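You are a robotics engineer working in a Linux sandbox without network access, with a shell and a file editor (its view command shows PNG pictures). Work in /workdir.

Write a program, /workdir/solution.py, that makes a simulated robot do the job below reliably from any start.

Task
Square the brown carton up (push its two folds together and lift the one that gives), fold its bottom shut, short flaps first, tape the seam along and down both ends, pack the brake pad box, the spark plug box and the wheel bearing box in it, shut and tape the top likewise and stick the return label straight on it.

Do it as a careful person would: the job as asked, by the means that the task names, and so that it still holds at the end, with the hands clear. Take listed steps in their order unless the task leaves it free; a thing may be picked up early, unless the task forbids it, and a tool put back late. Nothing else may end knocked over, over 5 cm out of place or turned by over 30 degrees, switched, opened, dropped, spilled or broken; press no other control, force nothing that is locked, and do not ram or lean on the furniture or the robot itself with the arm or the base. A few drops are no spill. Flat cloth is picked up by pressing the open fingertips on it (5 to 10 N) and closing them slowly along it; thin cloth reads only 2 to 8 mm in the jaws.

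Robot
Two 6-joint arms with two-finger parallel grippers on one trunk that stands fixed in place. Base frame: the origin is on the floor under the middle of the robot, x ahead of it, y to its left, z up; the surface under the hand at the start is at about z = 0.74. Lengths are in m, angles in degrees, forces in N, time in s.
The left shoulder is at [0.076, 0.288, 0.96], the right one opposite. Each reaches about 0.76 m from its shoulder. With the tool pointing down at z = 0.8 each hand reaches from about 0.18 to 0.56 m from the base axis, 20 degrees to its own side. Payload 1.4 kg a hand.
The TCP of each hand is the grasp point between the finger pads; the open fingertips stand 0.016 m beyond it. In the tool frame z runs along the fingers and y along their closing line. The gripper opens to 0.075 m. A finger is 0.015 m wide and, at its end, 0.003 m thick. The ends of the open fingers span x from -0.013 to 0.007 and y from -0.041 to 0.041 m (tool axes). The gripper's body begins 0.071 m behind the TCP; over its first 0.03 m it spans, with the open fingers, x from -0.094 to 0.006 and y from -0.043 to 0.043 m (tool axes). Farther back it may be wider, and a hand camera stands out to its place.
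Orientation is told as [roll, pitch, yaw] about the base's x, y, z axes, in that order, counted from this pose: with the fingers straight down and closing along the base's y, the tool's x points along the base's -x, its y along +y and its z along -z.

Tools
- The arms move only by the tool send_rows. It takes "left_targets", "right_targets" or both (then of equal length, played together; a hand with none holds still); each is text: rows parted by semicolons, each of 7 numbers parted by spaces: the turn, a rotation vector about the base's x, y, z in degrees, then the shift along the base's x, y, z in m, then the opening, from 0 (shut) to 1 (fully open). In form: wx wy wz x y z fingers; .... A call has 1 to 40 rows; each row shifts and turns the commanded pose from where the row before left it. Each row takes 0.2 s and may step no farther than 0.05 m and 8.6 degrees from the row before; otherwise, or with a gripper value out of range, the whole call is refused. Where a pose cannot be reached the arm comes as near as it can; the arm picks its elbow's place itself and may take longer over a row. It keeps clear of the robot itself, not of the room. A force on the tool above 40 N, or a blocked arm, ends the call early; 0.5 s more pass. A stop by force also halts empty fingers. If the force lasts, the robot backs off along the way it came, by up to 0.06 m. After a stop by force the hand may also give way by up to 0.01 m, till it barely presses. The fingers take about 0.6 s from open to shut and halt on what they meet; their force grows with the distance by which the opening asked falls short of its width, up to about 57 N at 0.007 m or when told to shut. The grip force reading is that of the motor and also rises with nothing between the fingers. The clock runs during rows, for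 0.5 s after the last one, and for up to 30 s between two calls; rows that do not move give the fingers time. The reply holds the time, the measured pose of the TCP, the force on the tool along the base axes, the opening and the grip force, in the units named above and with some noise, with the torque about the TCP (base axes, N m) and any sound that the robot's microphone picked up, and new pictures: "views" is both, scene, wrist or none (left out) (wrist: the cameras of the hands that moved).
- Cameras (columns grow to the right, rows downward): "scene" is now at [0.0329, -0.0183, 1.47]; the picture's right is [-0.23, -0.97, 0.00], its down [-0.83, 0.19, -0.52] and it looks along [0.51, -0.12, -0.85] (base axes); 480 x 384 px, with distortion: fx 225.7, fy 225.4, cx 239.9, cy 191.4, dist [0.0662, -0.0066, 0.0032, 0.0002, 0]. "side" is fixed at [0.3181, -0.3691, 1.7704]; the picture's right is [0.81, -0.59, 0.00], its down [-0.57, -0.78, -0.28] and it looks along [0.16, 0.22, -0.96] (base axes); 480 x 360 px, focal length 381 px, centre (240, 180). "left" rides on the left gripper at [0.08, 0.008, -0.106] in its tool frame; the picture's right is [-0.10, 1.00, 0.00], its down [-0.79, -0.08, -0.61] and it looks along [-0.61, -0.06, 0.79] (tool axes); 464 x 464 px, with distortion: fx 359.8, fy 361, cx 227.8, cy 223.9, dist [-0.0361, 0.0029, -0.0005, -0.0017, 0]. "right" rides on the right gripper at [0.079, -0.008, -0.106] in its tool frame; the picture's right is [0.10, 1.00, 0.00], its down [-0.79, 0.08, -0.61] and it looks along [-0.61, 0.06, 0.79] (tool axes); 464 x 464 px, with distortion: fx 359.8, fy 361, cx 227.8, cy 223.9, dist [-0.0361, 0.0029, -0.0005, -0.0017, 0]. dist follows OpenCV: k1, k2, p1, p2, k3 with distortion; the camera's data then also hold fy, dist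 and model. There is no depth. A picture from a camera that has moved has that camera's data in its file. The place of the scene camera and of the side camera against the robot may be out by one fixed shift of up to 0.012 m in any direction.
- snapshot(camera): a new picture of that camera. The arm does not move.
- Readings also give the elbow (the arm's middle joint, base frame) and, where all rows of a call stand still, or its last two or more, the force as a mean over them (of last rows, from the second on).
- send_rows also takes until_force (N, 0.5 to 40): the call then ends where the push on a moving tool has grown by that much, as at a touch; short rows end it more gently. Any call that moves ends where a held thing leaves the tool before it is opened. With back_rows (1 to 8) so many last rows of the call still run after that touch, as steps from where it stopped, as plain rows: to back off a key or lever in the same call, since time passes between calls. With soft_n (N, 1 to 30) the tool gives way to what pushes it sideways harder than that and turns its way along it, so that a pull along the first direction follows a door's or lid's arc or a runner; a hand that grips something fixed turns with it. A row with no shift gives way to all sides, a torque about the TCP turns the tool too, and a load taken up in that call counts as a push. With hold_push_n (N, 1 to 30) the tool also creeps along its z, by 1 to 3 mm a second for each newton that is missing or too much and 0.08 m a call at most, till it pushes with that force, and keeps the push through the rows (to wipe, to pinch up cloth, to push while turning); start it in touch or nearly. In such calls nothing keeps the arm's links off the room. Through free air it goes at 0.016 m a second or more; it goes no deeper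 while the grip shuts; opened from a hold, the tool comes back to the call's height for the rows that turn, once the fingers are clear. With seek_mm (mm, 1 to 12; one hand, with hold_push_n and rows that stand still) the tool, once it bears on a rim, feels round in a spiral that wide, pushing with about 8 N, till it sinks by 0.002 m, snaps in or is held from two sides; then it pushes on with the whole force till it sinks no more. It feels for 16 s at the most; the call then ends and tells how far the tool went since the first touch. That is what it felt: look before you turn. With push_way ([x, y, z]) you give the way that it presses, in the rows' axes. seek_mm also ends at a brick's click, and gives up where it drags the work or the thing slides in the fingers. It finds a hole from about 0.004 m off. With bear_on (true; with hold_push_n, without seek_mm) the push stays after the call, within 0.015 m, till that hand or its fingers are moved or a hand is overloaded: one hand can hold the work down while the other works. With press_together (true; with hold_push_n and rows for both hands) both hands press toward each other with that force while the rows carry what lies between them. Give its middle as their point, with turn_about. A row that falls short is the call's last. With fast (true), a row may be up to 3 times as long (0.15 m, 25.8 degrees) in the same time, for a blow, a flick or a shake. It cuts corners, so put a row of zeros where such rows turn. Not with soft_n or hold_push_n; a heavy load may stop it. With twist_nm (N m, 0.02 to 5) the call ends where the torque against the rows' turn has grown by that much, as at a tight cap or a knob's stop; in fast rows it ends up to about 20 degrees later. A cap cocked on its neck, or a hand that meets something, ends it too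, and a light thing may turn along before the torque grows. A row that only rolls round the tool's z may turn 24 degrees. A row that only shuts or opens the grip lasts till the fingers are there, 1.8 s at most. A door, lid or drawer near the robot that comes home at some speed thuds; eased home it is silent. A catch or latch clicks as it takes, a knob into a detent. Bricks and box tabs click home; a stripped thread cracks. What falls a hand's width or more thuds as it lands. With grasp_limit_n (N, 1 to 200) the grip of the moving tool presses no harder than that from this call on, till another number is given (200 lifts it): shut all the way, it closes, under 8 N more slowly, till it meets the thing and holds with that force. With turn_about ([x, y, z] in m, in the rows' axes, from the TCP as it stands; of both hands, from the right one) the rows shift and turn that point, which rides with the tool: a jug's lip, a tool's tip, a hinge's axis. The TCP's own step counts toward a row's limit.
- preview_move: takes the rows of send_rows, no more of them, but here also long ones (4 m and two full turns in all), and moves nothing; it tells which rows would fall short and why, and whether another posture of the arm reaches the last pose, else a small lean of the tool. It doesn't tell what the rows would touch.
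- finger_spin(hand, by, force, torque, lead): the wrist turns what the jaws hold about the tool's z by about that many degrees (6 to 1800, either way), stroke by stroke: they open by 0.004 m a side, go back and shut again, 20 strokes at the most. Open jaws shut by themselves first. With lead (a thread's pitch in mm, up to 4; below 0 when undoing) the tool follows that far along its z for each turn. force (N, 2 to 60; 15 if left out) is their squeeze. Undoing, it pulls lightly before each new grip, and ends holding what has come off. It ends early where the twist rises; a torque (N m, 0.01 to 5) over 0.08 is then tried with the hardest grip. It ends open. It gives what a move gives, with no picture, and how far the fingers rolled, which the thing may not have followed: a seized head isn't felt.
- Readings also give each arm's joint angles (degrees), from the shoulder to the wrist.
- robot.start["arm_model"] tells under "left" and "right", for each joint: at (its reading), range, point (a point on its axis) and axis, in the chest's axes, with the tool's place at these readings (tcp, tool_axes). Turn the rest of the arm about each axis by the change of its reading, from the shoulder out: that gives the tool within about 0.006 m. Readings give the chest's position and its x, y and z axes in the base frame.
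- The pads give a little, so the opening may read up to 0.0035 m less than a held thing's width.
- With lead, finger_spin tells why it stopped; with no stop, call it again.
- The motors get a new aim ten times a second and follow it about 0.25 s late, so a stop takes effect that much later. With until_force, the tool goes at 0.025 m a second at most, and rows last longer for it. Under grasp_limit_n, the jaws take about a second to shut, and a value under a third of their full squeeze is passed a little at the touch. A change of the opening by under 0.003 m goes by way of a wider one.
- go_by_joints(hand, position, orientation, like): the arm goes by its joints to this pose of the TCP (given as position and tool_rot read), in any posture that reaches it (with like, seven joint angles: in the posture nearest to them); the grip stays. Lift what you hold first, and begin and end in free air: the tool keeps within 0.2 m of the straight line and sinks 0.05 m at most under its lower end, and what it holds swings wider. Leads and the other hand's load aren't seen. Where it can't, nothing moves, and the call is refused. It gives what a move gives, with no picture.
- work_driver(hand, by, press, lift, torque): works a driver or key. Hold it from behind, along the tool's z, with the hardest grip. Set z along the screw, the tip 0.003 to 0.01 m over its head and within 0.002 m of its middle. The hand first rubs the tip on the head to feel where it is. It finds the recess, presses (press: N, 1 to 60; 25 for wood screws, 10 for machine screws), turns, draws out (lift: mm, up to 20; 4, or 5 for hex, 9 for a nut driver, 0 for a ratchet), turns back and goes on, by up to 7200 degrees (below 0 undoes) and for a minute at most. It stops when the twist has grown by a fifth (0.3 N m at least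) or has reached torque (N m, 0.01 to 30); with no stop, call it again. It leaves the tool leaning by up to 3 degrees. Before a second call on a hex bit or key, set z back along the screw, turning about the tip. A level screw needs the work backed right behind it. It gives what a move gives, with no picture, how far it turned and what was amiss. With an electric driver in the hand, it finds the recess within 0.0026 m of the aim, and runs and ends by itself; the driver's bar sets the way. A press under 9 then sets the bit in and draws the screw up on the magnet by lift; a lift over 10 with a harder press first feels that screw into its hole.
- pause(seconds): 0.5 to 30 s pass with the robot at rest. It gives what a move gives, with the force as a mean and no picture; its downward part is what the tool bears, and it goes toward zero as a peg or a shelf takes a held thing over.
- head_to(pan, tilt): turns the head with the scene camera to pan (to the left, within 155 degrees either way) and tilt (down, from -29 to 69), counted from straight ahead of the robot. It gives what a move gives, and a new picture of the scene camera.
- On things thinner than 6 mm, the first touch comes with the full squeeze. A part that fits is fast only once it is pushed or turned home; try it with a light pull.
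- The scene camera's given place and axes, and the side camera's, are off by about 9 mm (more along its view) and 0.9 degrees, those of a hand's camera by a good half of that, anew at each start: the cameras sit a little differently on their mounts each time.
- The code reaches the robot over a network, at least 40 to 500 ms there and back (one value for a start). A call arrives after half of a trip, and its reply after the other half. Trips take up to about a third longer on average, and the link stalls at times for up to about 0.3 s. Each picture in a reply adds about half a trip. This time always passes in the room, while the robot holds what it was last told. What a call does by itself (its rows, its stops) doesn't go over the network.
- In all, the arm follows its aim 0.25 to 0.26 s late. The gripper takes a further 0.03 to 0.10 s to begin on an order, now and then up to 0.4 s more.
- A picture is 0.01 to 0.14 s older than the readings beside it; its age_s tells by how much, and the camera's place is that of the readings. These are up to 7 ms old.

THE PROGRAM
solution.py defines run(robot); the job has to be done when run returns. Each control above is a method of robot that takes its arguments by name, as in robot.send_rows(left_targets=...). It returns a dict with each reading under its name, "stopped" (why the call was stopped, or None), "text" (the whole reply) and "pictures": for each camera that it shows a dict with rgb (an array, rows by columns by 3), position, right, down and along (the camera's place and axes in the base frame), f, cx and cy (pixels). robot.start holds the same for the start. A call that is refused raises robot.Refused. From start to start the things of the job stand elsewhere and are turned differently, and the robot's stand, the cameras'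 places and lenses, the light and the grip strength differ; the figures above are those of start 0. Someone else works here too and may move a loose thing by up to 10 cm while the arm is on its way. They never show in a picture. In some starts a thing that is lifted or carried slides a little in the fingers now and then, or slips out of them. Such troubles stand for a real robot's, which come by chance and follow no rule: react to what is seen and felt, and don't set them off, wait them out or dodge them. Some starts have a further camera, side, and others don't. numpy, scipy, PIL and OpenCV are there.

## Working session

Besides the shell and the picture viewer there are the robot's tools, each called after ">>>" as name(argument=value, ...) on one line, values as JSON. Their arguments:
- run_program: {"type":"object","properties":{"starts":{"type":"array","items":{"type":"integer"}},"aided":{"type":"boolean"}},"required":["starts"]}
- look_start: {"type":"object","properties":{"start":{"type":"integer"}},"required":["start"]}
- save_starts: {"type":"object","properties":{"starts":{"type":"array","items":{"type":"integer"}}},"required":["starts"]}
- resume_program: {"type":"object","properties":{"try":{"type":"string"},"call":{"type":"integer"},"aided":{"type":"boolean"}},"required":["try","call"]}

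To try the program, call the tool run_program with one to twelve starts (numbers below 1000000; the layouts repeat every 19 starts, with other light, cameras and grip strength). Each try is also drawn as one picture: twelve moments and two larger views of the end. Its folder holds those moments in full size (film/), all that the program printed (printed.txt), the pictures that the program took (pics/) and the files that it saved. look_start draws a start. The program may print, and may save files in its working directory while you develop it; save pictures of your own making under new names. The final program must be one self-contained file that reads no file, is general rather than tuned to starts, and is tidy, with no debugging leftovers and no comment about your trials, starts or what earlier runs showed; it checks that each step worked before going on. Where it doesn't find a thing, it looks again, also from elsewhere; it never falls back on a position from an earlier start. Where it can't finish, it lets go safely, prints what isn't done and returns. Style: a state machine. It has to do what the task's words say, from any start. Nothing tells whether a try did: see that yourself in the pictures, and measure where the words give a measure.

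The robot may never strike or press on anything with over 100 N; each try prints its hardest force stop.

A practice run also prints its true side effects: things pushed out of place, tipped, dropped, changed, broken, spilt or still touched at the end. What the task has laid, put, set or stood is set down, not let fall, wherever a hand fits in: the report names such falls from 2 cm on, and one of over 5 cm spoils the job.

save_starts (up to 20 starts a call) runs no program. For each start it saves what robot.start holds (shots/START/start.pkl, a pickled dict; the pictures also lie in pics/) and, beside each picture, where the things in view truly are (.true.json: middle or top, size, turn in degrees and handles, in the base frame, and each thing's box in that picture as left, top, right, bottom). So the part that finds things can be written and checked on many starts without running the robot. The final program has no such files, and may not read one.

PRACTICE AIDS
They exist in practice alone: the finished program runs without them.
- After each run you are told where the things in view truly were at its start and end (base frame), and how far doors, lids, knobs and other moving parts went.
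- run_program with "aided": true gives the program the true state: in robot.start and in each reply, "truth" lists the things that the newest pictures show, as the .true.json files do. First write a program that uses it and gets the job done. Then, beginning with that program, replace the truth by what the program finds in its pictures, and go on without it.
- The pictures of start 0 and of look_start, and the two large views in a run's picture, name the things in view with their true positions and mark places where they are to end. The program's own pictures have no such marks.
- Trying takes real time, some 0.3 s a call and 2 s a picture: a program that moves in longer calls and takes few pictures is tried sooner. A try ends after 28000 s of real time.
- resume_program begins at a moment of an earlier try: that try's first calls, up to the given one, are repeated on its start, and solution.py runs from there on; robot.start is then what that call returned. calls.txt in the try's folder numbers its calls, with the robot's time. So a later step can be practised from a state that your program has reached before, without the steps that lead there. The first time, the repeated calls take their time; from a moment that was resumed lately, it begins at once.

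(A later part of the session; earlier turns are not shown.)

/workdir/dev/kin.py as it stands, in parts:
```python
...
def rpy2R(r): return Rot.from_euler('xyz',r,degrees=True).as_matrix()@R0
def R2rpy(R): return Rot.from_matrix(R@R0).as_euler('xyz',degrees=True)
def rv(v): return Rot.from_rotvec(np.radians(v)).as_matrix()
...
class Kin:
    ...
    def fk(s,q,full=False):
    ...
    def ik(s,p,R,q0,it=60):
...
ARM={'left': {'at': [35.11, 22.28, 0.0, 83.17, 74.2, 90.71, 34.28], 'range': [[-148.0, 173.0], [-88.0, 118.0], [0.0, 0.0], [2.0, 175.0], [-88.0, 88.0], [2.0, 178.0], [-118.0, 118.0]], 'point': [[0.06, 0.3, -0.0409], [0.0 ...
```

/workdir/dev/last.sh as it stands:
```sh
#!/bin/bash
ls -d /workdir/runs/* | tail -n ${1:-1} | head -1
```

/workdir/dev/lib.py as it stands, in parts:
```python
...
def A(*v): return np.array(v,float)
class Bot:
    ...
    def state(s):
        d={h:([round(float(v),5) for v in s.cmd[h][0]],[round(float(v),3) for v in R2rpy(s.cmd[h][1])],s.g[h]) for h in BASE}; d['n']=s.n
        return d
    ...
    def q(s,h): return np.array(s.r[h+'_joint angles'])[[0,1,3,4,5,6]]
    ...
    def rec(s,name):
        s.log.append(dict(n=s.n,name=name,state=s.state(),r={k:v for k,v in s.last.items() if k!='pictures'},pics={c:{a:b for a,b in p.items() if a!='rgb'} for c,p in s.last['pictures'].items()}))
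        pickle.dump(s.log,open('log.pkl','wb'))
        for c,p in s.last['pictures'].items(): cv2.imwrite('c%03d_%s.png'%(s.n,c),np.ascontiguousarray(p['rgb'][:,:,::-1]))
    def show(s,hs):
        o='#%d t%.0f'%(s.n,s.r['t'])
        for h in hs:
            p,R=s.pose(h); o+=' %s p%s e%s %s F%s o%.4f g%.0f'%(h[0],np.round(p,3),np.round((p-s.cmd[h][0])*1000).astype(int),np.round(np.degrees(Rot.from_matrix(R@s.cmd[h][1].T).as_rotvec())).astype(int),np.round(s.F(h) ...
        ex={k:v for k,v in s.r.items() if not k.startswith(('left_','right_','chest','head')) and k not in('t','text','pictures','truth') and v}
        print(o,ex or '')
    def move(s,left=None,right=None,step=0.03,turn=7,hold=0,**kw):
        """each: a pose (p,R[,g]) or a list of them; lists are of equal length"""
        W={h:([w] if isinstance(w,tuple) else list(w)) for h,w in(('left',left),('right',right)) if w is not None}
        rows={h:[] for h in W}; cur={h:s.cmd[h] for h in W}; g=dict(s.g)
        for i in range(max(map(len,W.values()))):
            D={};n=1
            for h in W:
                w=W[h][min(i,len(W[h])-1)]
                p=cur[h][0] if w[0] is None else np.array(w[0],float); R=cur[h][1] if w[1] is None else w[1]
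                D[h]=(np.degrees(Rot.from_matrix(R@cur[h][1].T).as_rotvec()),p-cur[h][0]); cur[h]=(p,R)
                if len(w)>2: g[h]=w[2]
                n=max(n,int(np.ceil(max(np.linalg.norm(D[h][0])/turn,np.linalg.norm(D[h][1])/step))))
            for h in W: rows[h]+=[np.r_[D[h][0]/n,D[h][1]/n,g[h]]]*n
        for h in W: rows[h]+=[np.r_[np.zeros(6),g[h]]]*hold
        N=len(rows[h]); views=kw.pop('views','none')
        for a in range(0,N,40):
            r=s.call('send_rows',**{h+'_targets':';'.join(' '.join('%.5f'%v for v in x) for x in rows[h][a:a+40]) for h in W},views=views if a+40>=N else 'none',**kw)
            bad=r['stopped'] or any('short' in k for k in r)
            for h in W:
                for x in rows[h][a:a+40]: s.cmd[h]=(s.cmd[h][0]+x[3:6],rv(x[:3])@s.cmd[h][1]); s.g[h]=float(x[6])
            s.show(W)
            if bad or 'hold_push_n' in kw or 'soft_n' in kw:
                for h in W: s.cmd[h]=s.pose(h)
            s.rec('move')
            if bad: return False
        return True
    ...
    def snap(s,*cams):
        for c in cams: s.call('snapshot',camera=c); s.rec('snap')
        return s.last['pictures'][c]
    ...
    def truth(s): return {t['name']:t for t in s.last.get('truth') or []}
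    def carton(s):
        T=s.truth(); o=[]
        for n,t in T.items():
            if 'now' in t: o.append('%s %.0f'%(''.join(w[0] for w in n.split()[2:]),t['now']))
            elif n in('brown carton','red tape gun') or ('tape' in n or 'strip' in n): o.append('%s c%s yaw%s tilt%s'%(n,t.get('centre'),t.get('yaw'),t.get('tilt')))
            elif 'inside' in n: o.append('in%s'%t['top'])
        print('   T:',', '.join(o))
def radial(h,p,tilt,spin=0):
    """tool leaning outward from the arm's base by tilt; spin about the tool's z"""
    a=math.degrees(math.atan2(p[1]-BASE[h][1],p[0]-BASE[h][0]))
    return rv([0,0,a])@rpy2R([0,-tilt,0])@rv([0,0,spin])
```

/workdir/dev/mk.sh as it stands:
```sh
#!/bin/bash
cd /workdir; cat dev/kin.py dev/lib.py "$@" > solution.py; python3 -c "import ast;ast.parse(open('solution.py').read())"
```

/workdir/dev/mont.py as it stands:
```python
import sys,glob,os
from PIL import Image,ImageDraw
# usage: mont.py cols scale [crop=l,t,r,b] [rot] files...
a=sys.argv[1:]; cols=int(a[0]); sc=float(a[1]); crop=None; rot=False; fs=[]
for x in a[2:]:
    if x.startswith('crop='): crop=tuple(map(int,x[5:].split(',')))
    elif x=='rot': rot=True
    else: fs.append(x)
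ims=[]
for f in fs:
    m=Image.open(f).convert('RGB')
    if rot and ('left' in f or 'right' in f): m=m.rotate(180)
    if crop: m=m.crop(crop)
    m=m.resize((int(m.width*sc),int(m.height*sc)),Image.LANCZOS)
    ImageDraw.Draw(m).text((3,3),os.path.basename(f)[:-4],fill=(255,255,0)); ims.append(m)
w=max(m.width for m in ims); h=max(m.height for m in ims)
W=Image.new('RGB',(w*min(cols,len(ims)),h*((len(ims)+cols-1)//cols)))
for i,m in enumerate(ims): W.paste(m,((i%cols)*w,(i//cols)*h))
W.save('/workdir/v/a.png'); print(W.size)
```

View /workdir/v/a.png

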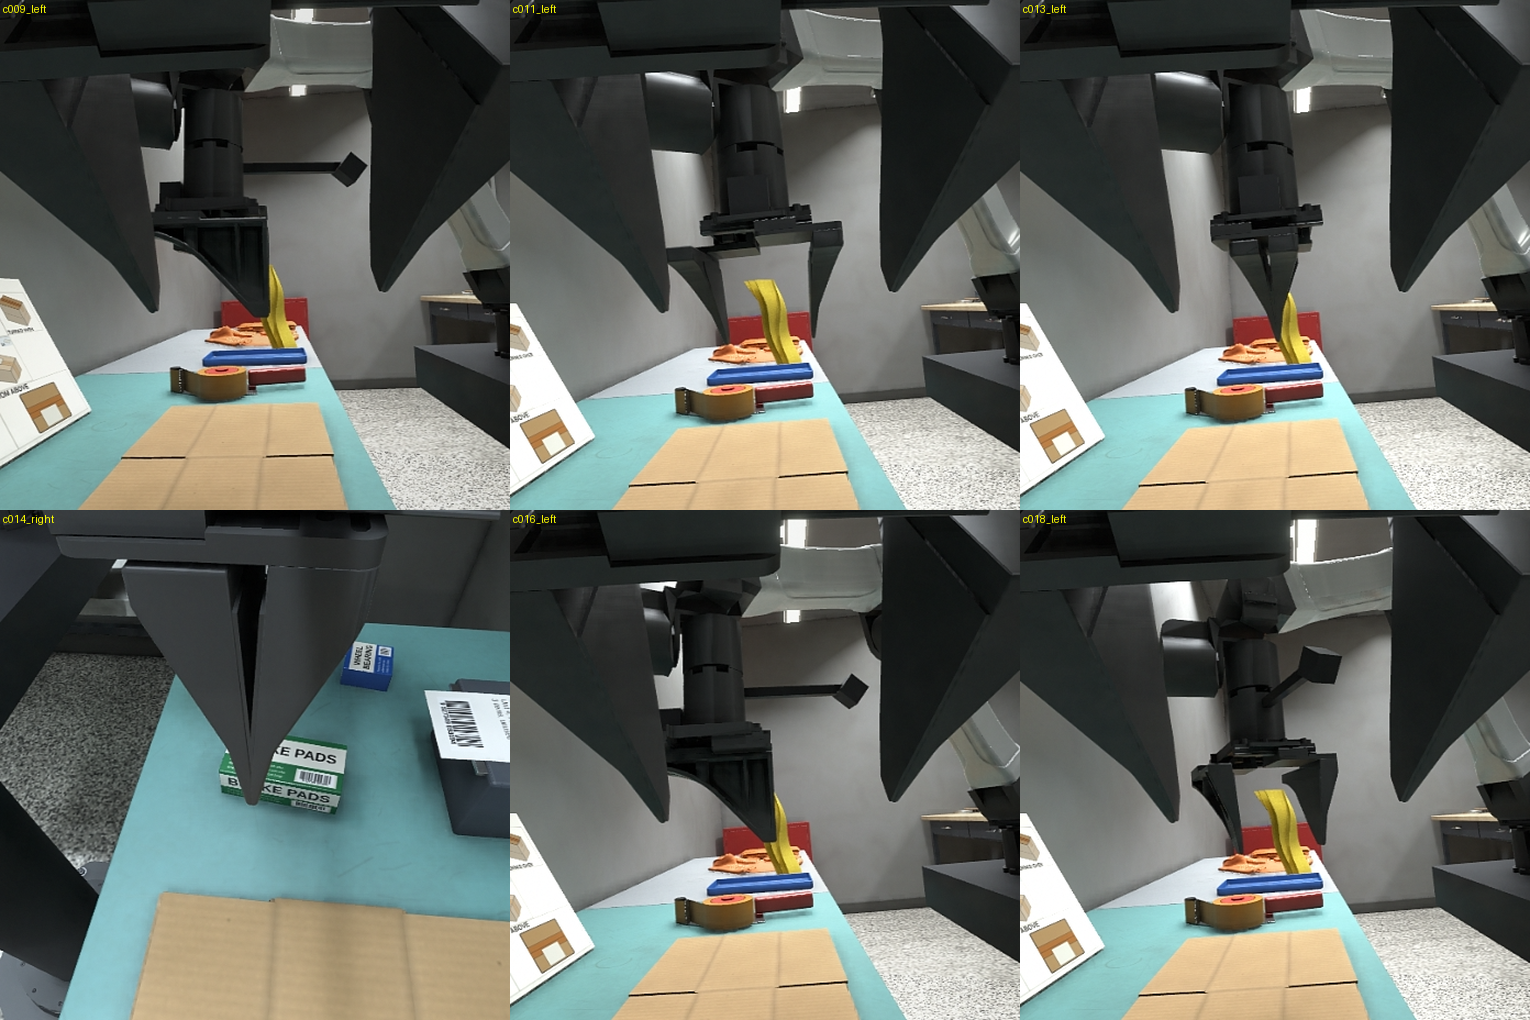

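```bash
cd /workdir
cat > dev/dry.py <<'EOF'
import sys,pickle,os,numpy as np
os.makedirs('/tmp/dry',exist_ok=True); src=open('/workdir/solution.py').read(); os.chdir('/tmp/dry')
G={}; exec(src,G); Kin,rv,R2rpy,rpy2R,ARM=[G[k] for k in('Kin','rv','R2rpy','rpy2R','ARM')]
G['Bot'].show=lambda s,h:None
class Fake:
    class Refused(Exception): pass
    def __init__(s,a):
        if a[0].isdigit() and len(a)==1: s.start=pickle.load(open(f'/workdir/shots/{a[0]}/start.pkl','rb'))
        else:
            import glob
            L=pickle.load(open(glob.glob(f'/workdir/runs/{a[0]}_*/log.pkl')[0],'rb')); e=[e for e in L if e['n']==int(a[1])][0]; s.start=dict(e['r'],pictures={})
        s.k={h:Kin(ARM[h]) for h in ARM}; s.r=dict(s.start); s.n=0
        s.c={h:(np.array(s.r[h+'_position']),rpy2R(s.r[h+'_tool_rot'])) for h in ARM}
        s.q={h:np.array(s.r[h+'_joint angles'])[[0,1,3,4,5,6]] for h in ARM}
    def out(s,cam=None):
        s.n+=1
        for h in ARM:
            s.r[h+'_position']=list(s.c[h][0]); s.r[h+'_tool_rot']=list(R2rpy(s.c[h][1])); s.r[h+'_joint angles']=[*s.q[h][:2],0,*s.q[h][2:]]
        s.r['pictures']={cam:dict(rgb=np.zeros((8,8,3),np.uint8))} if cam else {}; s.r['stopped']=None
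        return dict(s.r)
    def send_rows(s,**k):
        for h in ARM:
            if h+'_targets' in k:
                bad=[]
                for i,row in enumerate(k[h+'_targets'].split(';')):
                    x=np.array(row.split(),float); s.c[h]=(s.c[h][0]+x[3:6],rv(x[:3])@s.c[h][1])
                    s.q[h],a,b=s.k[h].ik(*s.c[h],s.q[h])
                    if a>0.001 or b>0.5: bad.append((i,round(a,3),round(b),s.q[h].round()))
                print(s.n+1,h,s.c[h][0].round(3),s.q[h].round(),'BAD %d %s'%(len(bad),max(bad,key=lambda b:b[1]+b[2]/300)) if bad else '')
        return s.out()
    def go_by_joints(s,hand,position,orientation,like=None):
        s.c[hand]=(np.array(position),rpy2R(orientation)); q0=s.q[hand] if like is None else np.array(like)[[0,1,3,4,5,6]]
        s.q[hand],a,b=s.k[hand].ik(*s.c[hand],q0); print(s.n+1,'jump',hand,s.q[hand].round(),'BAD %.3f %.0f'%(a,b) if a>.001 or b>.5 else '')
        return s.out()
    def snapshot(s,camera): return s.out(camera)
    def pause(s,seconds): return s.out()
    def head_to(s,pan,tilt): return s.out('scene')
G['run'](Fake(sys.argv[1:]))
EOF
sed -i "s/ex={k:v for k,v in s.r.items() if not k.startswith(('left_','right_','chest','head'))/ex={k:v for k,v in s.r.items() if 'joints allow' not in k and not k.startswith(('left_','right_','chest','head'))/; s/any('short' in k for k in r)/any('out of reach' in k for k in r)/" dev/lib.py
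cat > dev/x2.py <<'EOF'
def run(robot):
    b=Bot(robot)
    # gun head close-ups
    for p,t,sp in [((0.57,-0.60,0.83),40,0),((0.60,-0.63,0.83),48,30),((0.58,-0.55,0.81),40,60),((0.56,-0.68,0.82),42,-50)]:
        p=A(*p); R=radial('right',p,t,sp)
        b.move(right=[(A(*b.cmd['right'][0][:2],0.88),None),(A(*p[:2],0.88),R),(p,R)],views='wrist')
    Rl=rpy2R([-30,-15,0]); Rr=rpy2R([30,-25,0])
    tip=lambda p,R: p-0.016*R[:,2]
    pl=A(0.46,-0.075,0.74); pr=A(0.46,-0.515,0.74)
    b.move(right=(A(0.5,-0.6,0.9),None))
    b.move(left=[(A(0.42,0.1,0.95),Rl,0),(tip(pl+0.05*Z,Rl),Rl)],right=[(A(0.45,-0.52,0.9),Rr,0),(tip(pr+0.05*Z,Rr),Rr)],views='both')
    b.move(left=(tip(pl-0.03*Z,Rl),Rl),until_force=8,step=0.005); print(b.r['text'].split('left_position')[0],b.r['stopped'])
    b.move(right=(tip(pr-0.03*Z,Rr),Rr),until_force=8,step=0.005,views='both'); b.snap('left','side')
    print(b.state())
EOF
dev/mk.sh dev/x2.py; python3 dev/dry.py 3
```

```text
1 right [ 0.57 -0.6   0.83] [-30.  53.  69.  19.  90.  -0.] 
2 right [ 0.6  -0.63  0.83] [-34.  57.  66.   9.  88.  28.] 
3 right [ 0.58 -0.55  0.81] [-30.  50.  83.   7.  87.  57.] 
4 right [ 0.56 -0.68  0.82] [-34.  60.  61.  17.  92. -47.] 
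5 right [ 0.5 -0.6  0.9] [-29.  32.  92.  14.  95. -44.] 
6 left [ 0.456 -0.067  0.803] [35. 51. 77. 22. 74. 35.] 
6 right [ 0.454 -0.523  0.803] [-39.  58.  62.  62.  52. -47.] 
7 left [ 0.456 -0.067  0.723] [35. 61. 79. 11. 74. 35.] 
t: 0.0
 None
8 right [ 0.454 -0.523  0.723] [-39.  67.  65.  51.  52. -47.] 
{'left': ([0.45641, -0.067, 0.72338], [-30.0, -15.0, -0.0], 0.0), 'right': ([0.45414, -0.523, 0.72256], [30.0, -25.0, 0.0], 0.0), 'n': 10}
```

>>> run_program(starts=[3], aided=true)

```text
start 3: the program ran to its end; ended at 29 s after 10 calls; force stops 0; side effects: none; picture: runs/004_start3/film.png
truly, at the start (base frame, m): brown carton middle [0.46, -0.21, 0.742], turned -90.0 degrees; brake pad box middle [0.412, 0.026, 0.757], turned -8.0 degrees; brown carton inside top [0.415, -0.21, 0.828], turned -90.0 degrees; spark plug box middle [0.346, 0.133, 0.753], turned 139.0 degrees; wheel bearing box middle [0.501, 0.193, 0.752], turned 81.0 degrees; return label middle [0.585, 0.04, 0.815], turned -90.0 degrees; brown carton front bottom flap middle [0.366, -0.21, 0.742], turned to 0.0 degrees (shut 90.0, open 0.0); brown carton left bottom flap middle [0.37, -0.175, 0.749], turned to 0.0 degrees (shut 90.0, open 0.0); brown carton back bottom flap middle [0.366, -0.38, 0.752], turned to 0.0 degrees (shut 90.0, open 0.0); brown carton left wall middle [0.46, -0.175, 0.749], turned to 2.0 degrees (shut 90.0, open 0.0); brown carton back wall middle [0.46, -0.38, 0.752], turned to 178.0 degrees (shut 90.0, open 0.0); brown carton front top flap middle [0.554, -0.21, 0.742], turned to 0.0 degrees (shut 90.0, open 0.0); brown carton left top flap middle [0.55, -0.175, 0.749], turned to 0.0 degrees (shut 90.0, open 0.0); brown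 carton back top flap middle [0.554, -0.38, 0.752], turned to 0.0 degrees (shut 90.0, open 0.0); red tape gun middle [0.484, -0.631, 0.769], turned 10.0 degrees; label feeder middle [0.611, 0.04, 0.777], turned -90.0 degrees
truly, at the end (base frame, m): brown carton middle [0.46, -0.21, 0.742], turned -90.0 degrees; brake pad box middle [0.412, 0.026, 0.757], turned -8.0 degrees; brown carton inside top [0.415, -0.21, 0.828], turned -90.0 degrees; spark plug box middle [0.346, 0.133, 0.753], turned 139.0 degrees; wheel bearing box middle [0.501, 0.193, 0.752], turned 81.0 degrees; return label middle [0.585, 0.04, 0.815], turned -90.0 degrees; red tape gun middle [0.458, -0.624, 0.769], turned 10.0 degrees; brown carton right wall middle [0.46, -0.415, 0.745], turned to 2.0 degrees (shut 90.0, open 0.0); brown carton left wall middle [0.46, -0.175, 0.749], turned to 2.0 degrees (shut 90.0, open 0.0); brown carton left top flap middle [0.55, -0.175, 0.749], turned to 0.0 degrees (shut 90.0, open 0.0); brown carton right bottom flap middle [0.37, -0.415, 0.745], turned to -0.0 degrees (shut 90.0, open 0.0); brown carton back wall middle [0.46, -0.38, 0.752], turned to 178.0 degrees (shut 90.0, open 0.0); brown carton left bottom flap middle [0.37, -0.175, 0.749], turned to 0.0 degrees (shut 90.0, open 0.0); brown carton back top flap middle [0.554, -0.38, 0.752], turned to 0.0 degrees (shut 90.0, open 0.0); brown carton front top flap middle [0.554, -0.21, 0.742], turned to 0.0 degrees (shut 90.0, open 0.0); brown carton back bottom flap middle [0.366, -0.38, 0.752], turned to 0.0 degrees (shut 90.0, open 0.0)
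truly, parts that move: brown carton front bottom flap turns from 90 (shut) to 0 (open) degrees: 0 at the start, 0 to 0 on the way, 0 at the end; brown carton left bottom flap turns from 90 (shut) to 0 (open) degrees: 0 at the start, 0 to 0 on the way, 0 at the end; brown carton back bottom flap turns from 90 (shut) to 0 (open) degrees: 0 at the start, 0 to 0 on the way, 0 at the end; brown carton left wall turns from 90 (shut) to 0 (open) degrees: 2 at the start, 2 to 2 on the way, 2 at the end; brown carton back wall turns from 90 (shut) to 0 (open) degrees: 178 at the start, 178 to 178 on the way, 178 at the end; brown carton front top flap turns from 90 (shut) to 0 (open) degrees: 0 at the start, 0 to 0 on the way, 0 at the end; brown carton left top flap turns from 90 (shut) to 0 (open) degrees: 0 at the start, 0 to 0 on the way, 0 at the end; brown carton back top flap turns from 90 (shut) to 0 (open) degrees: 0 at the start, 0 to 0 on the way, 0 at the end
#1 t4 r p[ 0.567 -0.598  0.84 ] e[-3  2 10] [0 1 0] F[0 0 0] o0.0749 g0 
#2 t7 r p[ 0.6   -0.626  0.839] e[1 4 9] [0 1 0] F[0 0 0] o0.0749 g0 
#3 t9 r p[ 0.578 -0.553  0.822] e[-1 -3 12] [-1  0  0] F[0 0 1] o0.0749 g0 
#4 t14 r p[ 0.562 -0.674  0.83 ] e[ 2  6 10] [1 0 0] F[ 1 -1  0] o0.0749 g0 
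#5 t16 r p[ 0.507 -0.602  0.896] e[ 8 -2 -4] [0 0 0] F[ 3 -2  1] o0.0749 g0 
#6 t21 l p[ 0.45  -0.062  0.806] e[-6  5  3] [ 0  1 -1] F[-3  2 -1] o0.0000 g42 r p[ 0.457 -0.524  0.815] e[ 3 -1 12] [-1  0  0] F[0 0 1] o0.0001 g37 
#7 t25 l p[ 0.46  -0.07   0.764] e[ 4 -3 40] [-1 -1 -1] F[-1  2  4] o0.0000 g43 {'stopped': "stopped in row 16 (left hand): the force on the tool changed by as much as was asked; the commanded pose now lies on the row's line, as far along as the tool got", 'stopped in row 16 (left hand)': "the force on the tool changed by as much as was asked; the commanded pose now lies on the row's line, as far along as the tool got"}
t: 24.8
 stopped in row 16 (left hand): the force on the tool changed by as much as was asked; the commanded pose now lies on the row's line, as far along as the tool got
#8 t29 r p[ 0.463 -0.522  0.766] e[ 9  1 43] [ 0 -2  0] F[ 0  0 -1] o0.0001 g37 {'stopped': "stopped in row 16 (right hand): the force on the tool changed by as much as was asked; the commanded pose now lies on the row's line, as far along as the tool got", 'stopped in row 16 (right hand)': "the force on the tool changed by as much as was asked; the commanded pose now lies on the row's line, as far along as the tool got"}
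{'left': ([0.46, -0.0701, 0.7638], [-31.3, -15.9, -0.2], 0.0), 'right': ([0.4633, -0.5222, 0.766], [29.7, -26.8, 0.1], 0.0), 'n': 10}
```

```bash
cd /workdir; P=$(dev/last.sh); python3 dev/mont.py 4 1 rot $P/c00[1-4]_right.png $P/c008_right.png $P/c009_left.png $P/c010_side.png $P/c008_scene.png
```

```text
(1920, 928)
```

View /workdir/v/a.png

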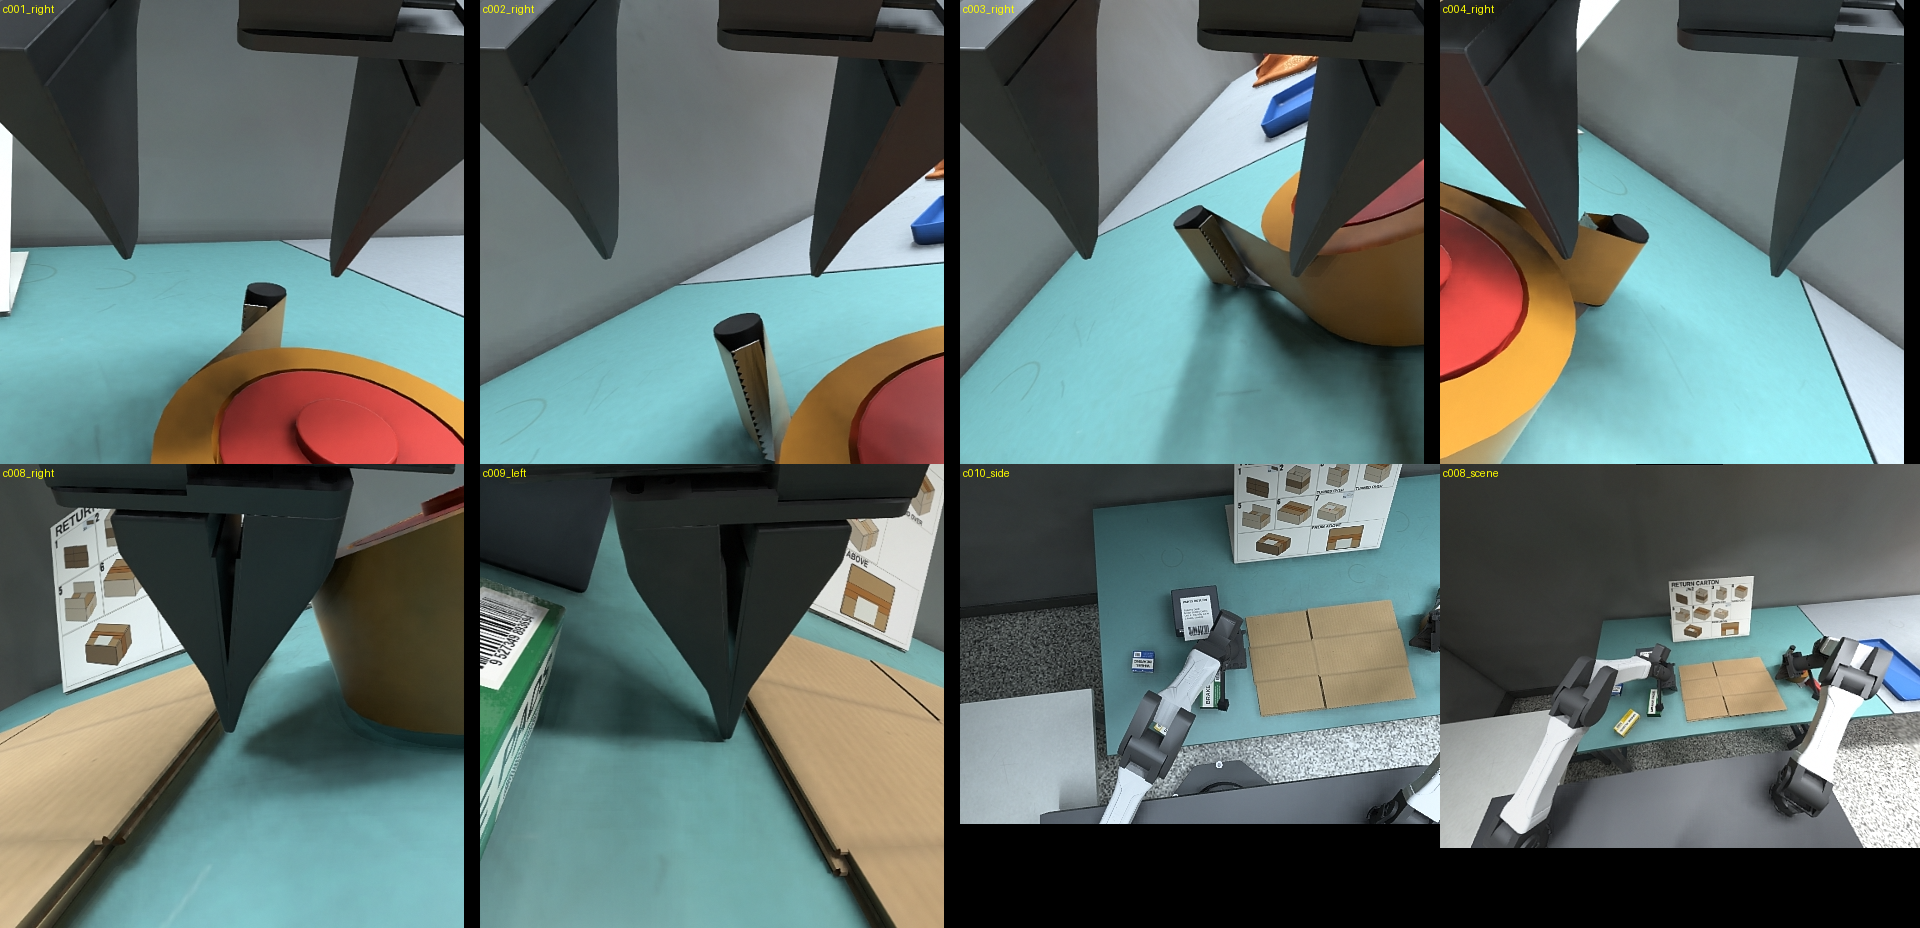

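```bash
cd /workdir; python3 - <<'EOF'
s=open('dev/lib.py').read()
s=s.replace("""        print(o,ex or '')""","""        print(o.replace('  ',' ').replace('[ ','['),*[str(v)[:110] for k,v in ex.items() if not k.startswith('stopped in')])""")
open('dev/lib.py','w').write(s)
EOF
cat > dev/x3.py <<'EOF'
def run(robot):
    b=Bot(robot,{'left': ([0.4564, -0.067, 0.7638], [-30, -15, 0], 0.0), 'right': ([0.4541, -0.523, 0.766], [30, -25, 0], 0.0), 'n': 10})
    Rl=rpy2R([-30,-15,0]); Rr=rpy2R([30,-25,0])
    pl=b.cmd['left'][0]+A(0,-0.012,-0.006); pr=b.cmd['right'][0]+A(0,0.012,-0.012)
    b.move(left=(pl,Rl),right=(pr,Rr),step=0.004,views='wrist'); b.carton()
    pr=pr+A(0,0.015,0)
    b.move(right=(pr,Rr),step=0.004,views='wrist'); b.carton()
    def arc(t): t=math.radians(t); return pr+0.17*A(0,1-math.cos(t),math.sin(t))+A(0,0.012*min(1,t/0.2),-0.02*min(1,t/1.2))
    for ts in[(2,4,6,8,10),(15,20,25,30),(40,50,60),(70,80,90)]:
        b.move(right=[(arc(t),Rr) for t in ts],step=0.01,views='both'); b.carton()
    b.snap('side','left')
    print(b.state())
EOF
dev/mk.sh dev/x3.py; python3 dev/dry.py 004 10
```

```text
Traceback (most recent call last):
  File "/workdir/dev/dry.py", line 38, in <module>
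    G['run'](Fake(sys.argv[1:]))
             ~~~~^^^^^^^^^^^^^^
  File "/workdir/dev/dry.py", line 13, in __init__
    s.c={h:(np.array(s.r[h+'_position']),rpy2R(s.r[h+'_tool_rot'])) for h in ARM}
                     ~~~^^^^^^^^^^^^^^^
KeyError: 'left_position'
```

>>> resume_program(try="004_start3", call=10, aided=true)

```text
start 3: the program ran to its end; ended at 43 s after 8 calls; force stops 0; side effects: rt carton right is still touched; rt carton left is still touched; picture: runs/005_start3/film.png
truly, at the start (base frame, m): brown carton middle [0.46, -0.21, 0.742], turned -90.0 degrees; brake pad box middle [0.412, 0.026, 0.757], turned -8.0 degrees; brown carton inside top [0.415, -0.21, 0.828], turned -90.0 degrees; spark plug box middle [0.346, 0.133, 0.753], turned 139.0 degrees; wheel bearing box middle [0.501, 0.193, 0.752], turned 81.0 degrees; return label middle [0.585, 0.04, 0.815], turned -90.0 degrees; brown carton front bottom flap middle [0.366, -0.21, 0.742], turned to 0.0 degrees (shut 90.0, open 0.0); brown carton left bottom flap middle [0.37, -0.175, 0.749], turned to 0.0 degrees (shut 90.0, open 0.0); brown carton back bottom flap middle [0.366, -0.38, 0.752], turned to 0.0 degrees (shut 90.0, open 0.0); brown carton left wall middle [0.46, -0.175, 0.749], turned to 2.0 degrees (shut 90.0, open 0.0); brown carton back wall middle [0.46, -0.38, 0.752], turned to 178.0 degrees (shut 90.0, open 0.0); brown carton front top flap middle [0.554, -0.21, 0.742], turned to 0.0 degrees (shut 90.0, open 0.0); brown carton left top flap middle [0.55, -0.175, 0.749], turned to 0.0 degrees (shut 90.0, open 0.0); brown carton back top flap middle [0.554, -0.38, 0.752], turned to 0.0 degrees (shut 90.0, open 0.0); red tape gun middle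 [0.484, -0.631, 0.769], turned 10.0 degrees; label feeder middle [0.611, 0.04, 0.777], turned -90.0 degrees
truly, at the end (base frame, m): brown carton middle [0.483, -0.18, 0.799], turned -78.0 degrees; brake pad box middle [0.412, 0.026, 0.757], turned -8.0 degrees; brown carton inside top [0.429, -0.151, 0.874], turned -78.0 degrees; spark plug box middle [0.346, 0.133, 0.753], turned 139.0 degrees; wheel bearing box middle [0.501, 0.193, 0.752], turned 81.0 degrees; return label middle [0.585, 0.04, 0.815], turned -90.0 degrees; brown carton left wall middle [0.476, -0.146, 0.788], turned to 2.1 degrees (shut 90.0, open 0.0); brown carton right wall middle [0.521, -0.356, 0.897], turned to 2.1 degrees (shut 90.0, open 0.0); brown carton left top flap middle [0.564, -0.126, 0.79], turned to 0.0 degrees (shut 90.0, open 0.0); brown carton right bottom flap middle [0.434, -0.376, 0.895], turned to -0.0 degrees (shut 90.0, open 0.0); brown carton back wall middle [0.514, -0.322, 0.887], turned to 177.9 degrees (shut 90.0, open 0.0); brown carton left bottom flap middle [0.388, -0.166, 0.787], turned to 0.0 degrees (shut 90.0, open 0.0); brown carton front top flap middle [0.575, -0.159, 0.8], turned to 0.0 degrees (shut 90.0, open 0.0); brown carton back bottom flap middle [0.422, -0.343, 0.885], turned to 0.0 degrees (shut 90.0, open 0.0); brown carton front bottom flap middle [0.392, -0.201, 0.797], turned to 0.2 degrees (shut 90.0, open 0.0); brown carton back top flap middle [0.605, -0.301, 0.889], turned to 0.0 degrees (shut 90.0, open 0.0)
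truly, parts that move: brown carton front bottom flap turns from 90 (shut) to 0 (open) degrees: 0 at the start, 0 to 0.2 on the way, 0.2 at the end; brown carton left bottom flap turns from 90 (shut) to 0 (open) degrees: 0 at the start, 0 to 0 on the way, 0 at the end; brown carton back bottom flap turns from 90 (shut) to 0 (open) degrees: 0 at the start, 0 to 0 on the way, 0 at the end; brown carton left wall turns from 90 (shut) to 0 (open) degrees: 2 at the start, 2 to 2.1 on the way, 2.1 at the end; brown carton back wall turns from 90 (shut) to 0 (open) degrees: 178 at the start, 177.9 to 178 on the way, 177.9 at the end; brown carton front top flap turns from 90 (shut) to 0 (open) degrees: 0 at the start, 0 to 0 on the way, 0 at the end; brown carton left top flap turns from 90 (shut) to 0 (open) degrees: 0 at the start, 0 to 0 on the way, 0 at the end; brown carton back top flap turns from 90 (shut) to 0 (open) degrees: 0 at the start, 0 to 0 on the way, 0 at the end
#11 t31 l p[0.461 -0.08  0.766] e[5 -1 9] [-2 -2 -1] F[-3 3 1] o0.0003 g42 r p[0.463 -0.519 0.758] e[9 -8 4] [-1 -2 0] F[1 -4 4] o0.0001 g37
   T: brown carton c[0.46, -0.21, 0.742] yaw-90.0 tilt0, in[0.415, -0.21, 0.828], red tape gun c[0.458, -0.624, 0.769] yaw10.0 tilt0, lw 2, rw 2, ltf 0, lbf 0, rbf -0, bw 178, ftf 0, btf 0, fbf 0
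#12 t32 r p[0.462 -0.513 0.757] e[8 -17  3] [-2 -3 -1] F[0 -5 3] o0.0001 g37
   T: brown carton c[0.46, -0.21, 0.742] yaw-90.0 tilt0, in[0.415, -0.21, 0.828], lw 2, rw 2, red tape gun c[0.458, -0.624, 0.769] yaw10.0 tilt0, ltf 0, rbf -0, bw 178, lbf 0, ftf 0, btf 0, bbf 0
#13 t34 r p[0.462 -0.496 0.768] e[8 -13 -12] [-2 -2 0] F[2 -4 -1] o0.0001 g37
   T: brown carton c[0.46, -0.201, 0.744] yaw-90.0 tilt1, in[0.415, -0.2, 0.831], lw 2, rw 2, red tape gun c[0.458, -0.624, 0.769] yaw10.0 tilt0, ltf 0, bw 178, rbf -0, lbf 0, ftf 0, bbf 0, btf 0
#14 t36 r p[0.468 -0.486 0.82 ] e[14 -25 -10] [-4 -4 0] F[1 -6 -1] o0.0001 g37
   T: brown carton c[0.462, -0.197, 0.76] yaw-89.0 tilt8, in[0.416, -0.185, 0.845], lw 2, rw 2, ltf 0, bw 178, rbf -0, rtf -0, lbf 0, red tape gun c[0.458, -0.624, 0.769] yaw10.0 tilt0, ftf 0, bbf 0
#15 t39 r p[0.487 -0.464 0.887] e[33 -65  3] [-12 -9 -3] F[3 -12  3] o0.0001 g37
   T: brown carton c[0.468, -0.192, 0.78] yaw-86.0 tilt18, in[0.421, -0.169, 0.861], lw 2, rw 2, ltf 0, rbf -0, bw 178, lbf 0, rtf -0, ftf 0, bbf 0, fbf 0
#16 t42 r p[0.534 -0.428 0.949] e[79 -114  45] [-22 -22 -8] F[1 -1 0] o0.0001 g38 stopped in row 9 (right hand): the arm was blocked (hand on something outside); the commanded pose is now the  1
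   T: brown carton c[0.483, -0.18, 0.799] yaw-78.0 tilt28, in[0.429, -0.15, 0.874], lw 2, rw 2, ltf 0, rbf -0, bw 178, lbf 0, ftf 0, bbf 0, fbf 0, btf 0
{'left': ([0.4564, -0.079, 0.7578], [-30.0, -15.0, -0.0], 0.0), 'right': ([0.5335, -0.4276, 0.9493], [1.5, -45.5, 8.6], 0.0), 'n': 18}
```

```bash
cd /workdir; P=$(dev/last.sh); python3 dev/mont.py 4 0.8 rot $P/c01[1-6]_right.png $P/c017_side.png $P/c018_left.png
```

```text
(1536, 742)
```

View /workdir/v/a.png

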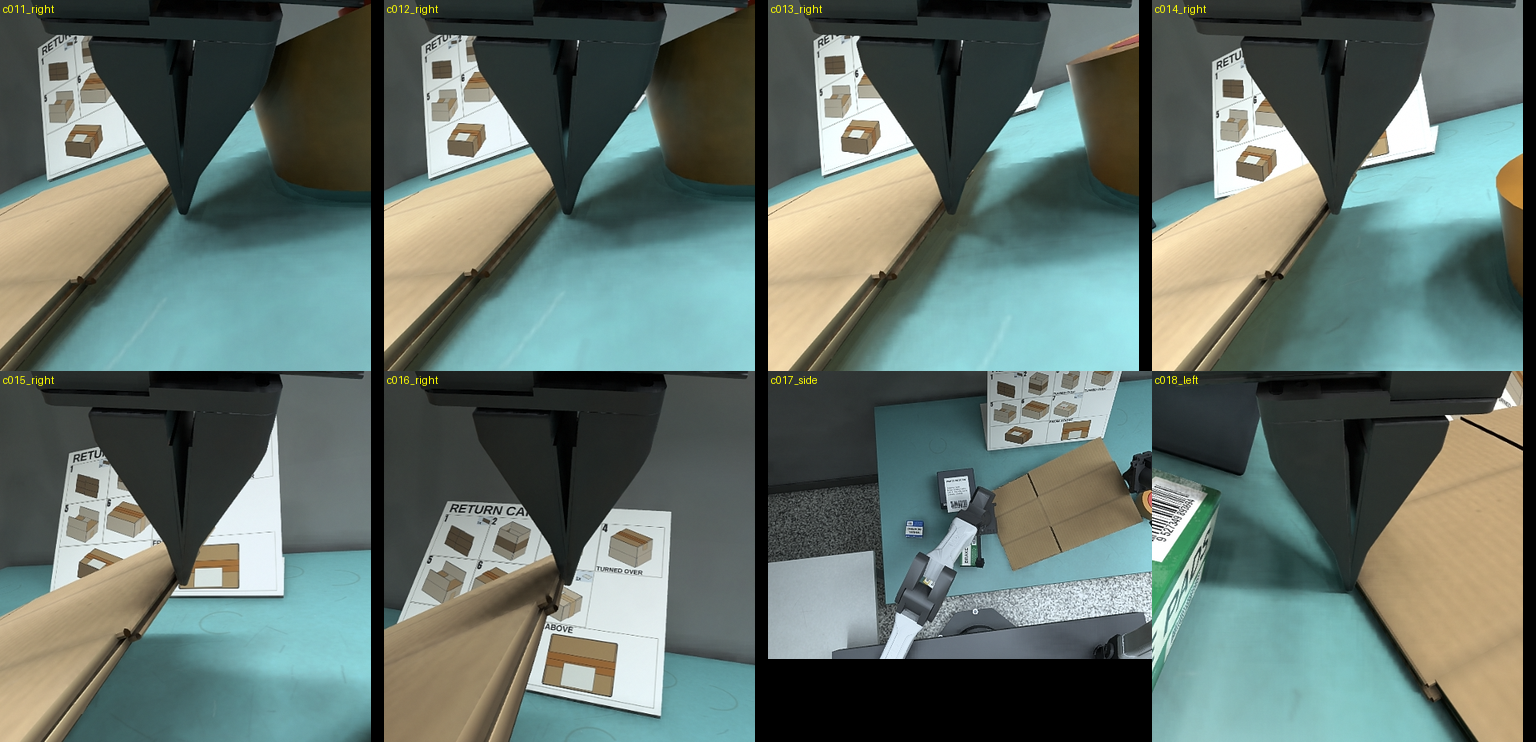

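```bash
cd /workdir; P=$(dev/last.sh); python3 dev/mont.py 3 2 rot crop=20,200,290,464 $P/c012_right.png $P/c014_right.png $P/c016_right.png; cp v/a.png v/b.png;  python3 dev/mont.py 3 2 rot crop=200,200,464,464 $P/c018_left.png; python3 - <<'EOF'
from PIL import Image
a=Image.open('/workdir/v/a.png');b=Image.open('/workdir/v/b.png');W=Image.new('RGB',(a.width+b.width,a.height));W.paste(b,(0,0));W.paste(a,(b.width,0));W.save('/workdir/v/a.png')
import sys,pickle,glob; sys.path.insert(0,'/workdir/dev')
from kin import *
np.set_printoptions(precision=2,suppress=True,linewidth=200)
k=Kin(ARM['right'])
for f in ['004','005']:
  for e in pickle.load(open(glob.glob(f'/workdir/runs/{f}*/log.pkl')[0],'rb')):
    r=e['r']
    if 'right_position' not in r or r['stopped']: continue
    q=np.array(r['right_joint angles'])[[0,1,3,4,5,6]]; c=e['state']['right']
    qc=k.ik(np.array(c[0]),rpy2R(c[1]),q)[0]; p,R,P,A=k.fk(q,True); J=np.vstack([np.cross(A,p-P).T,A.T])
    tau=J.T@np.r_[r['right_ft_force'],r['right_ft_torque']]
    print(e['n'],q-qc,tau)
EOF
```

```text
(1620, 528)
(528, 528)
1 [ 0.26 -1.32 -0.05  1.77  0.5  -0.3 ] [-0.07 -0.08  0.07  0.1   0.08 -0.04]
2 [ 0.49 -1.01 -0.76  2.14  0.45 -0.32] [-0.17 -0.05 -0.11 -0.08  0.02 -0.03]
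3 [-0.15 -1.41 -0.36  1.67  0.38 -0.36] [-0.03 -0.38 -0.35 -0.16 -0.    0.01]
4 [ 0.34 -1.1  -0.71  1.96 -0.5   0.73] [ 0.05 -0.09 -0.27 -0.22 -0.04  0.  ]
5 [ 0.05  1.5  -1.29 -0.69 -0.46 -0.17] [-0.01 -0.96 -1.51 -0.88 -0.04 -0.13]
6 [ 0.36 -1.23 -0.92  0.96  0.92  0.43] [-0.19 -0.43 -0.15  0.1   0.02  0.02]
11 [-0.35  0.28 -1.59 -0.71 -0.94 -0.09] [-1.33 -2.42 -1.87 -0.68  0.29 -0.16]
12 [-1.3   0.41 -1.77 -1.51 -0.51 -0.33] [-2.13 -2.07 -1.71 -0.6   0.32 -0.13]
13 [-0.61  2.02 -1.28 -3.19  0.39 -0.5 ] [-1.26 -0.36 -1.21 -0.98  0.45 -0.26]
14 [-1.28  1.78 -1.52 -5.02  1.23 -1.09] [-2.34 -0.18 -1.29 -1.15  0.86 -0.34]
15 [ -3.18   0.32  -2.37 -10.01   6.48  -2.79] [-4.61 -1.8  -3.26 -2.07  1.5  -0.55]
```

View /workdir/v/a.png

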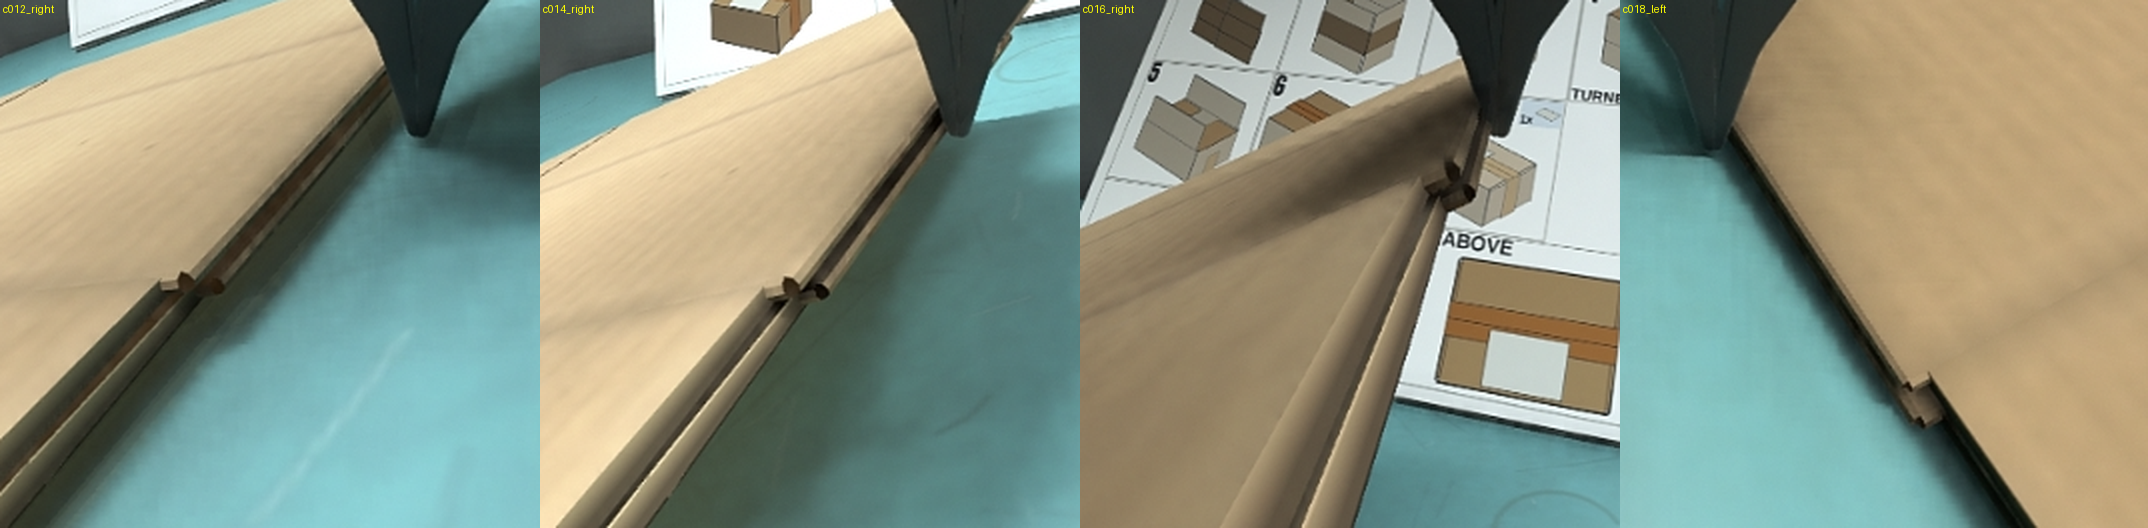

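```bash
cd /workdir; cat >> dev/lib.py <<'EOF'
KQ=np.array([80,80,80,12,12,12.])
def loaded(b,h,p,R,F,at=None):
    """command that makes the tool at (p,R) push with F at the point at"""
    k=b.kin[h]; q=k.ik(p,R,b.q(h))[0]; _,_,P,Ax=k.fk(q,True)
    at=p+0.016*R[:,2] if at is None else at
    tau=np.cross(Ax,at-P)@np.array(F,float)
    return k.fk(q+np.degrees(tau/KQ))
def tip(p,R): return np.array(p,float)-0.016*R[:,2]
EOF
python3 - <<'EOF'
s=open('/workdir/dev/lib.py').read()
s=s.replace("o.append('%s %.0f'%(''.join(w[0] for w in n.split()[2:]),t['now']))","(o.append('%s %.1f'%(''.join(w[0] for w in n.split()[2:]),t['now'])) if abs(t['now'])>0.5 and 'back wall' not in n else 0)")
s=s.replace("elif n in('brown carton','red tape gun') or ('tape' in n or 'strip' in n): o.append('%s c%s yaw%s tilt%s'%(n,","elif n=='brown carton' or (gun and 'gun' in n) or (('tape' in n or 'strip' in n) and 'gun' not in n): o.append('%s c%s yaw%s tilt%s'%(n.split()[-1],")
s=s.replace("def carton(s):","def carton(s,gun=False):").replace("            elif 'inside' in n: o.append('in%s'%t['top'])\n","")
s=s.replace("r={k:v for k,v in s.last.items() if k!='pictures'}","r={k:v for k,v in {**s.r,**s.last}.items() if k!='pictures'}")
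open('/workdir/dev/lib.py','w').write(s)
EOF
cat > dev/x3.py <<'EOF'
def run(robot):
    b=Bot(robot,{'left': ([0.4564, -0.067, 0.7638], [-30, -15, 0], 0.0), 'right': ([0.4541, -0.523, 0.766], [30, -25, 0], 0.0), 'n': 10})
    Rl=rpy2R([-25,-15,0]); Rr=rpy2R([25,-25,0])
    pl=A(0.46,-0.086,0.763); pr=A(0.46,-0.515,0.760)
    for F in (3,8,13,18,23,28,33):
        b.move(left=loaded(b,'left',pl,Rl,(0,-F,-2)),right=loaded(b,'right',pr,Rr,(0,F,-1)),step=0.006,turn=2,hold=2,views='wrist' if F in(13,23,33) else 'none'); b.carton()
    b.snap('side')
    print(b.state())
EOF
dev/mk.sh dev/x3.py; python3 dev/dry.py 004 8
```

```text
1 left [ 0.458 -0.099  0.762] [39. 61. 68. 22. 77. 37.] 
1 right [ 0.464 -0.496  0.757] [-36.  58.  74.  46.  53. -41.] 
   T: carton c[0.46, -0.21, 0.742] yaw-90.0 tilt0, rw 2.0, lw 2.0
2 left [ 0.456 -0.127  0.779] [40. 61. 67. 18. 74. 38.] 
2 right [ 0.457 -0.467  0.758] [-34.  58.  74.  49.  50. -40.] 
   T: carton c[0.46, -0.21, 0.742] yaw-90.0 tilt0, rw 2.0, lw 2.0
3 left [ 0.452 -0.154  0.797] [42. 60. 66. 15. 71. 39.] 
3 right [ 0.45  -0.44   0.762] [-33.  59.  75.  53.  47. -38.] 
   T: carton c[0.46, -0.21, 0.742] yaw-90.0 tilt0, rw 2.0, lw 2.0
4 left [ 0.445 -0.179  0.817] [43. 60. 66. 11. 69. 40.] 
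4 right [ 0.443 -0.414  0.768] [-31.  59.  76.  56.  43. -37.] 
   T: carton c[0.46, -0.21, 0.742] yaw-90.0 tilt0, rw 2.0, lw 2.0
5 left [ 0.436 -0.203  0.838] [44. 60. 65.  8. 66. 41.] 
5 right [ 0.436 -0.39   0.775] [-30.  60.  77.  60.  40. -36.] 
   T: carton c[0.46, -0.21, 0.742] yaw-90.0 tilt0, rw 2.0, lw 2.0
6 left [ 0.426 -0.225  0.86 ] [46. 59. 64.  4. 63. 42.] 
6 right [ 0.43  -0.367  0.784] [-29.  60.  78.  63.  37. -35.] 
   T: carton c[0.46, -0.21, 0.742] yaw-90.0 tilt0, rw 2.0, lw 2.0
7 left [ 0.413 -0.245  0.883] [47. 59. 63.  1. 60. 43.] 
7 right [ 0.423 -0.346  0.793] [-27.  60.  78.  66.  34. -34.] 
   T: carton c[0.46, -0.21, 0.742] yaw-90.0 tilt0, rw 2.0, lw 2.0
{'left': ([0.40926, -0.24198, 0.8824], [-57.605, -24.486, -6.381], 0.0), 'right': ([0.41429, -0.34643, 0.79357], [60.099, -2.289, -8.417], 0.0), 'n': 18}
```

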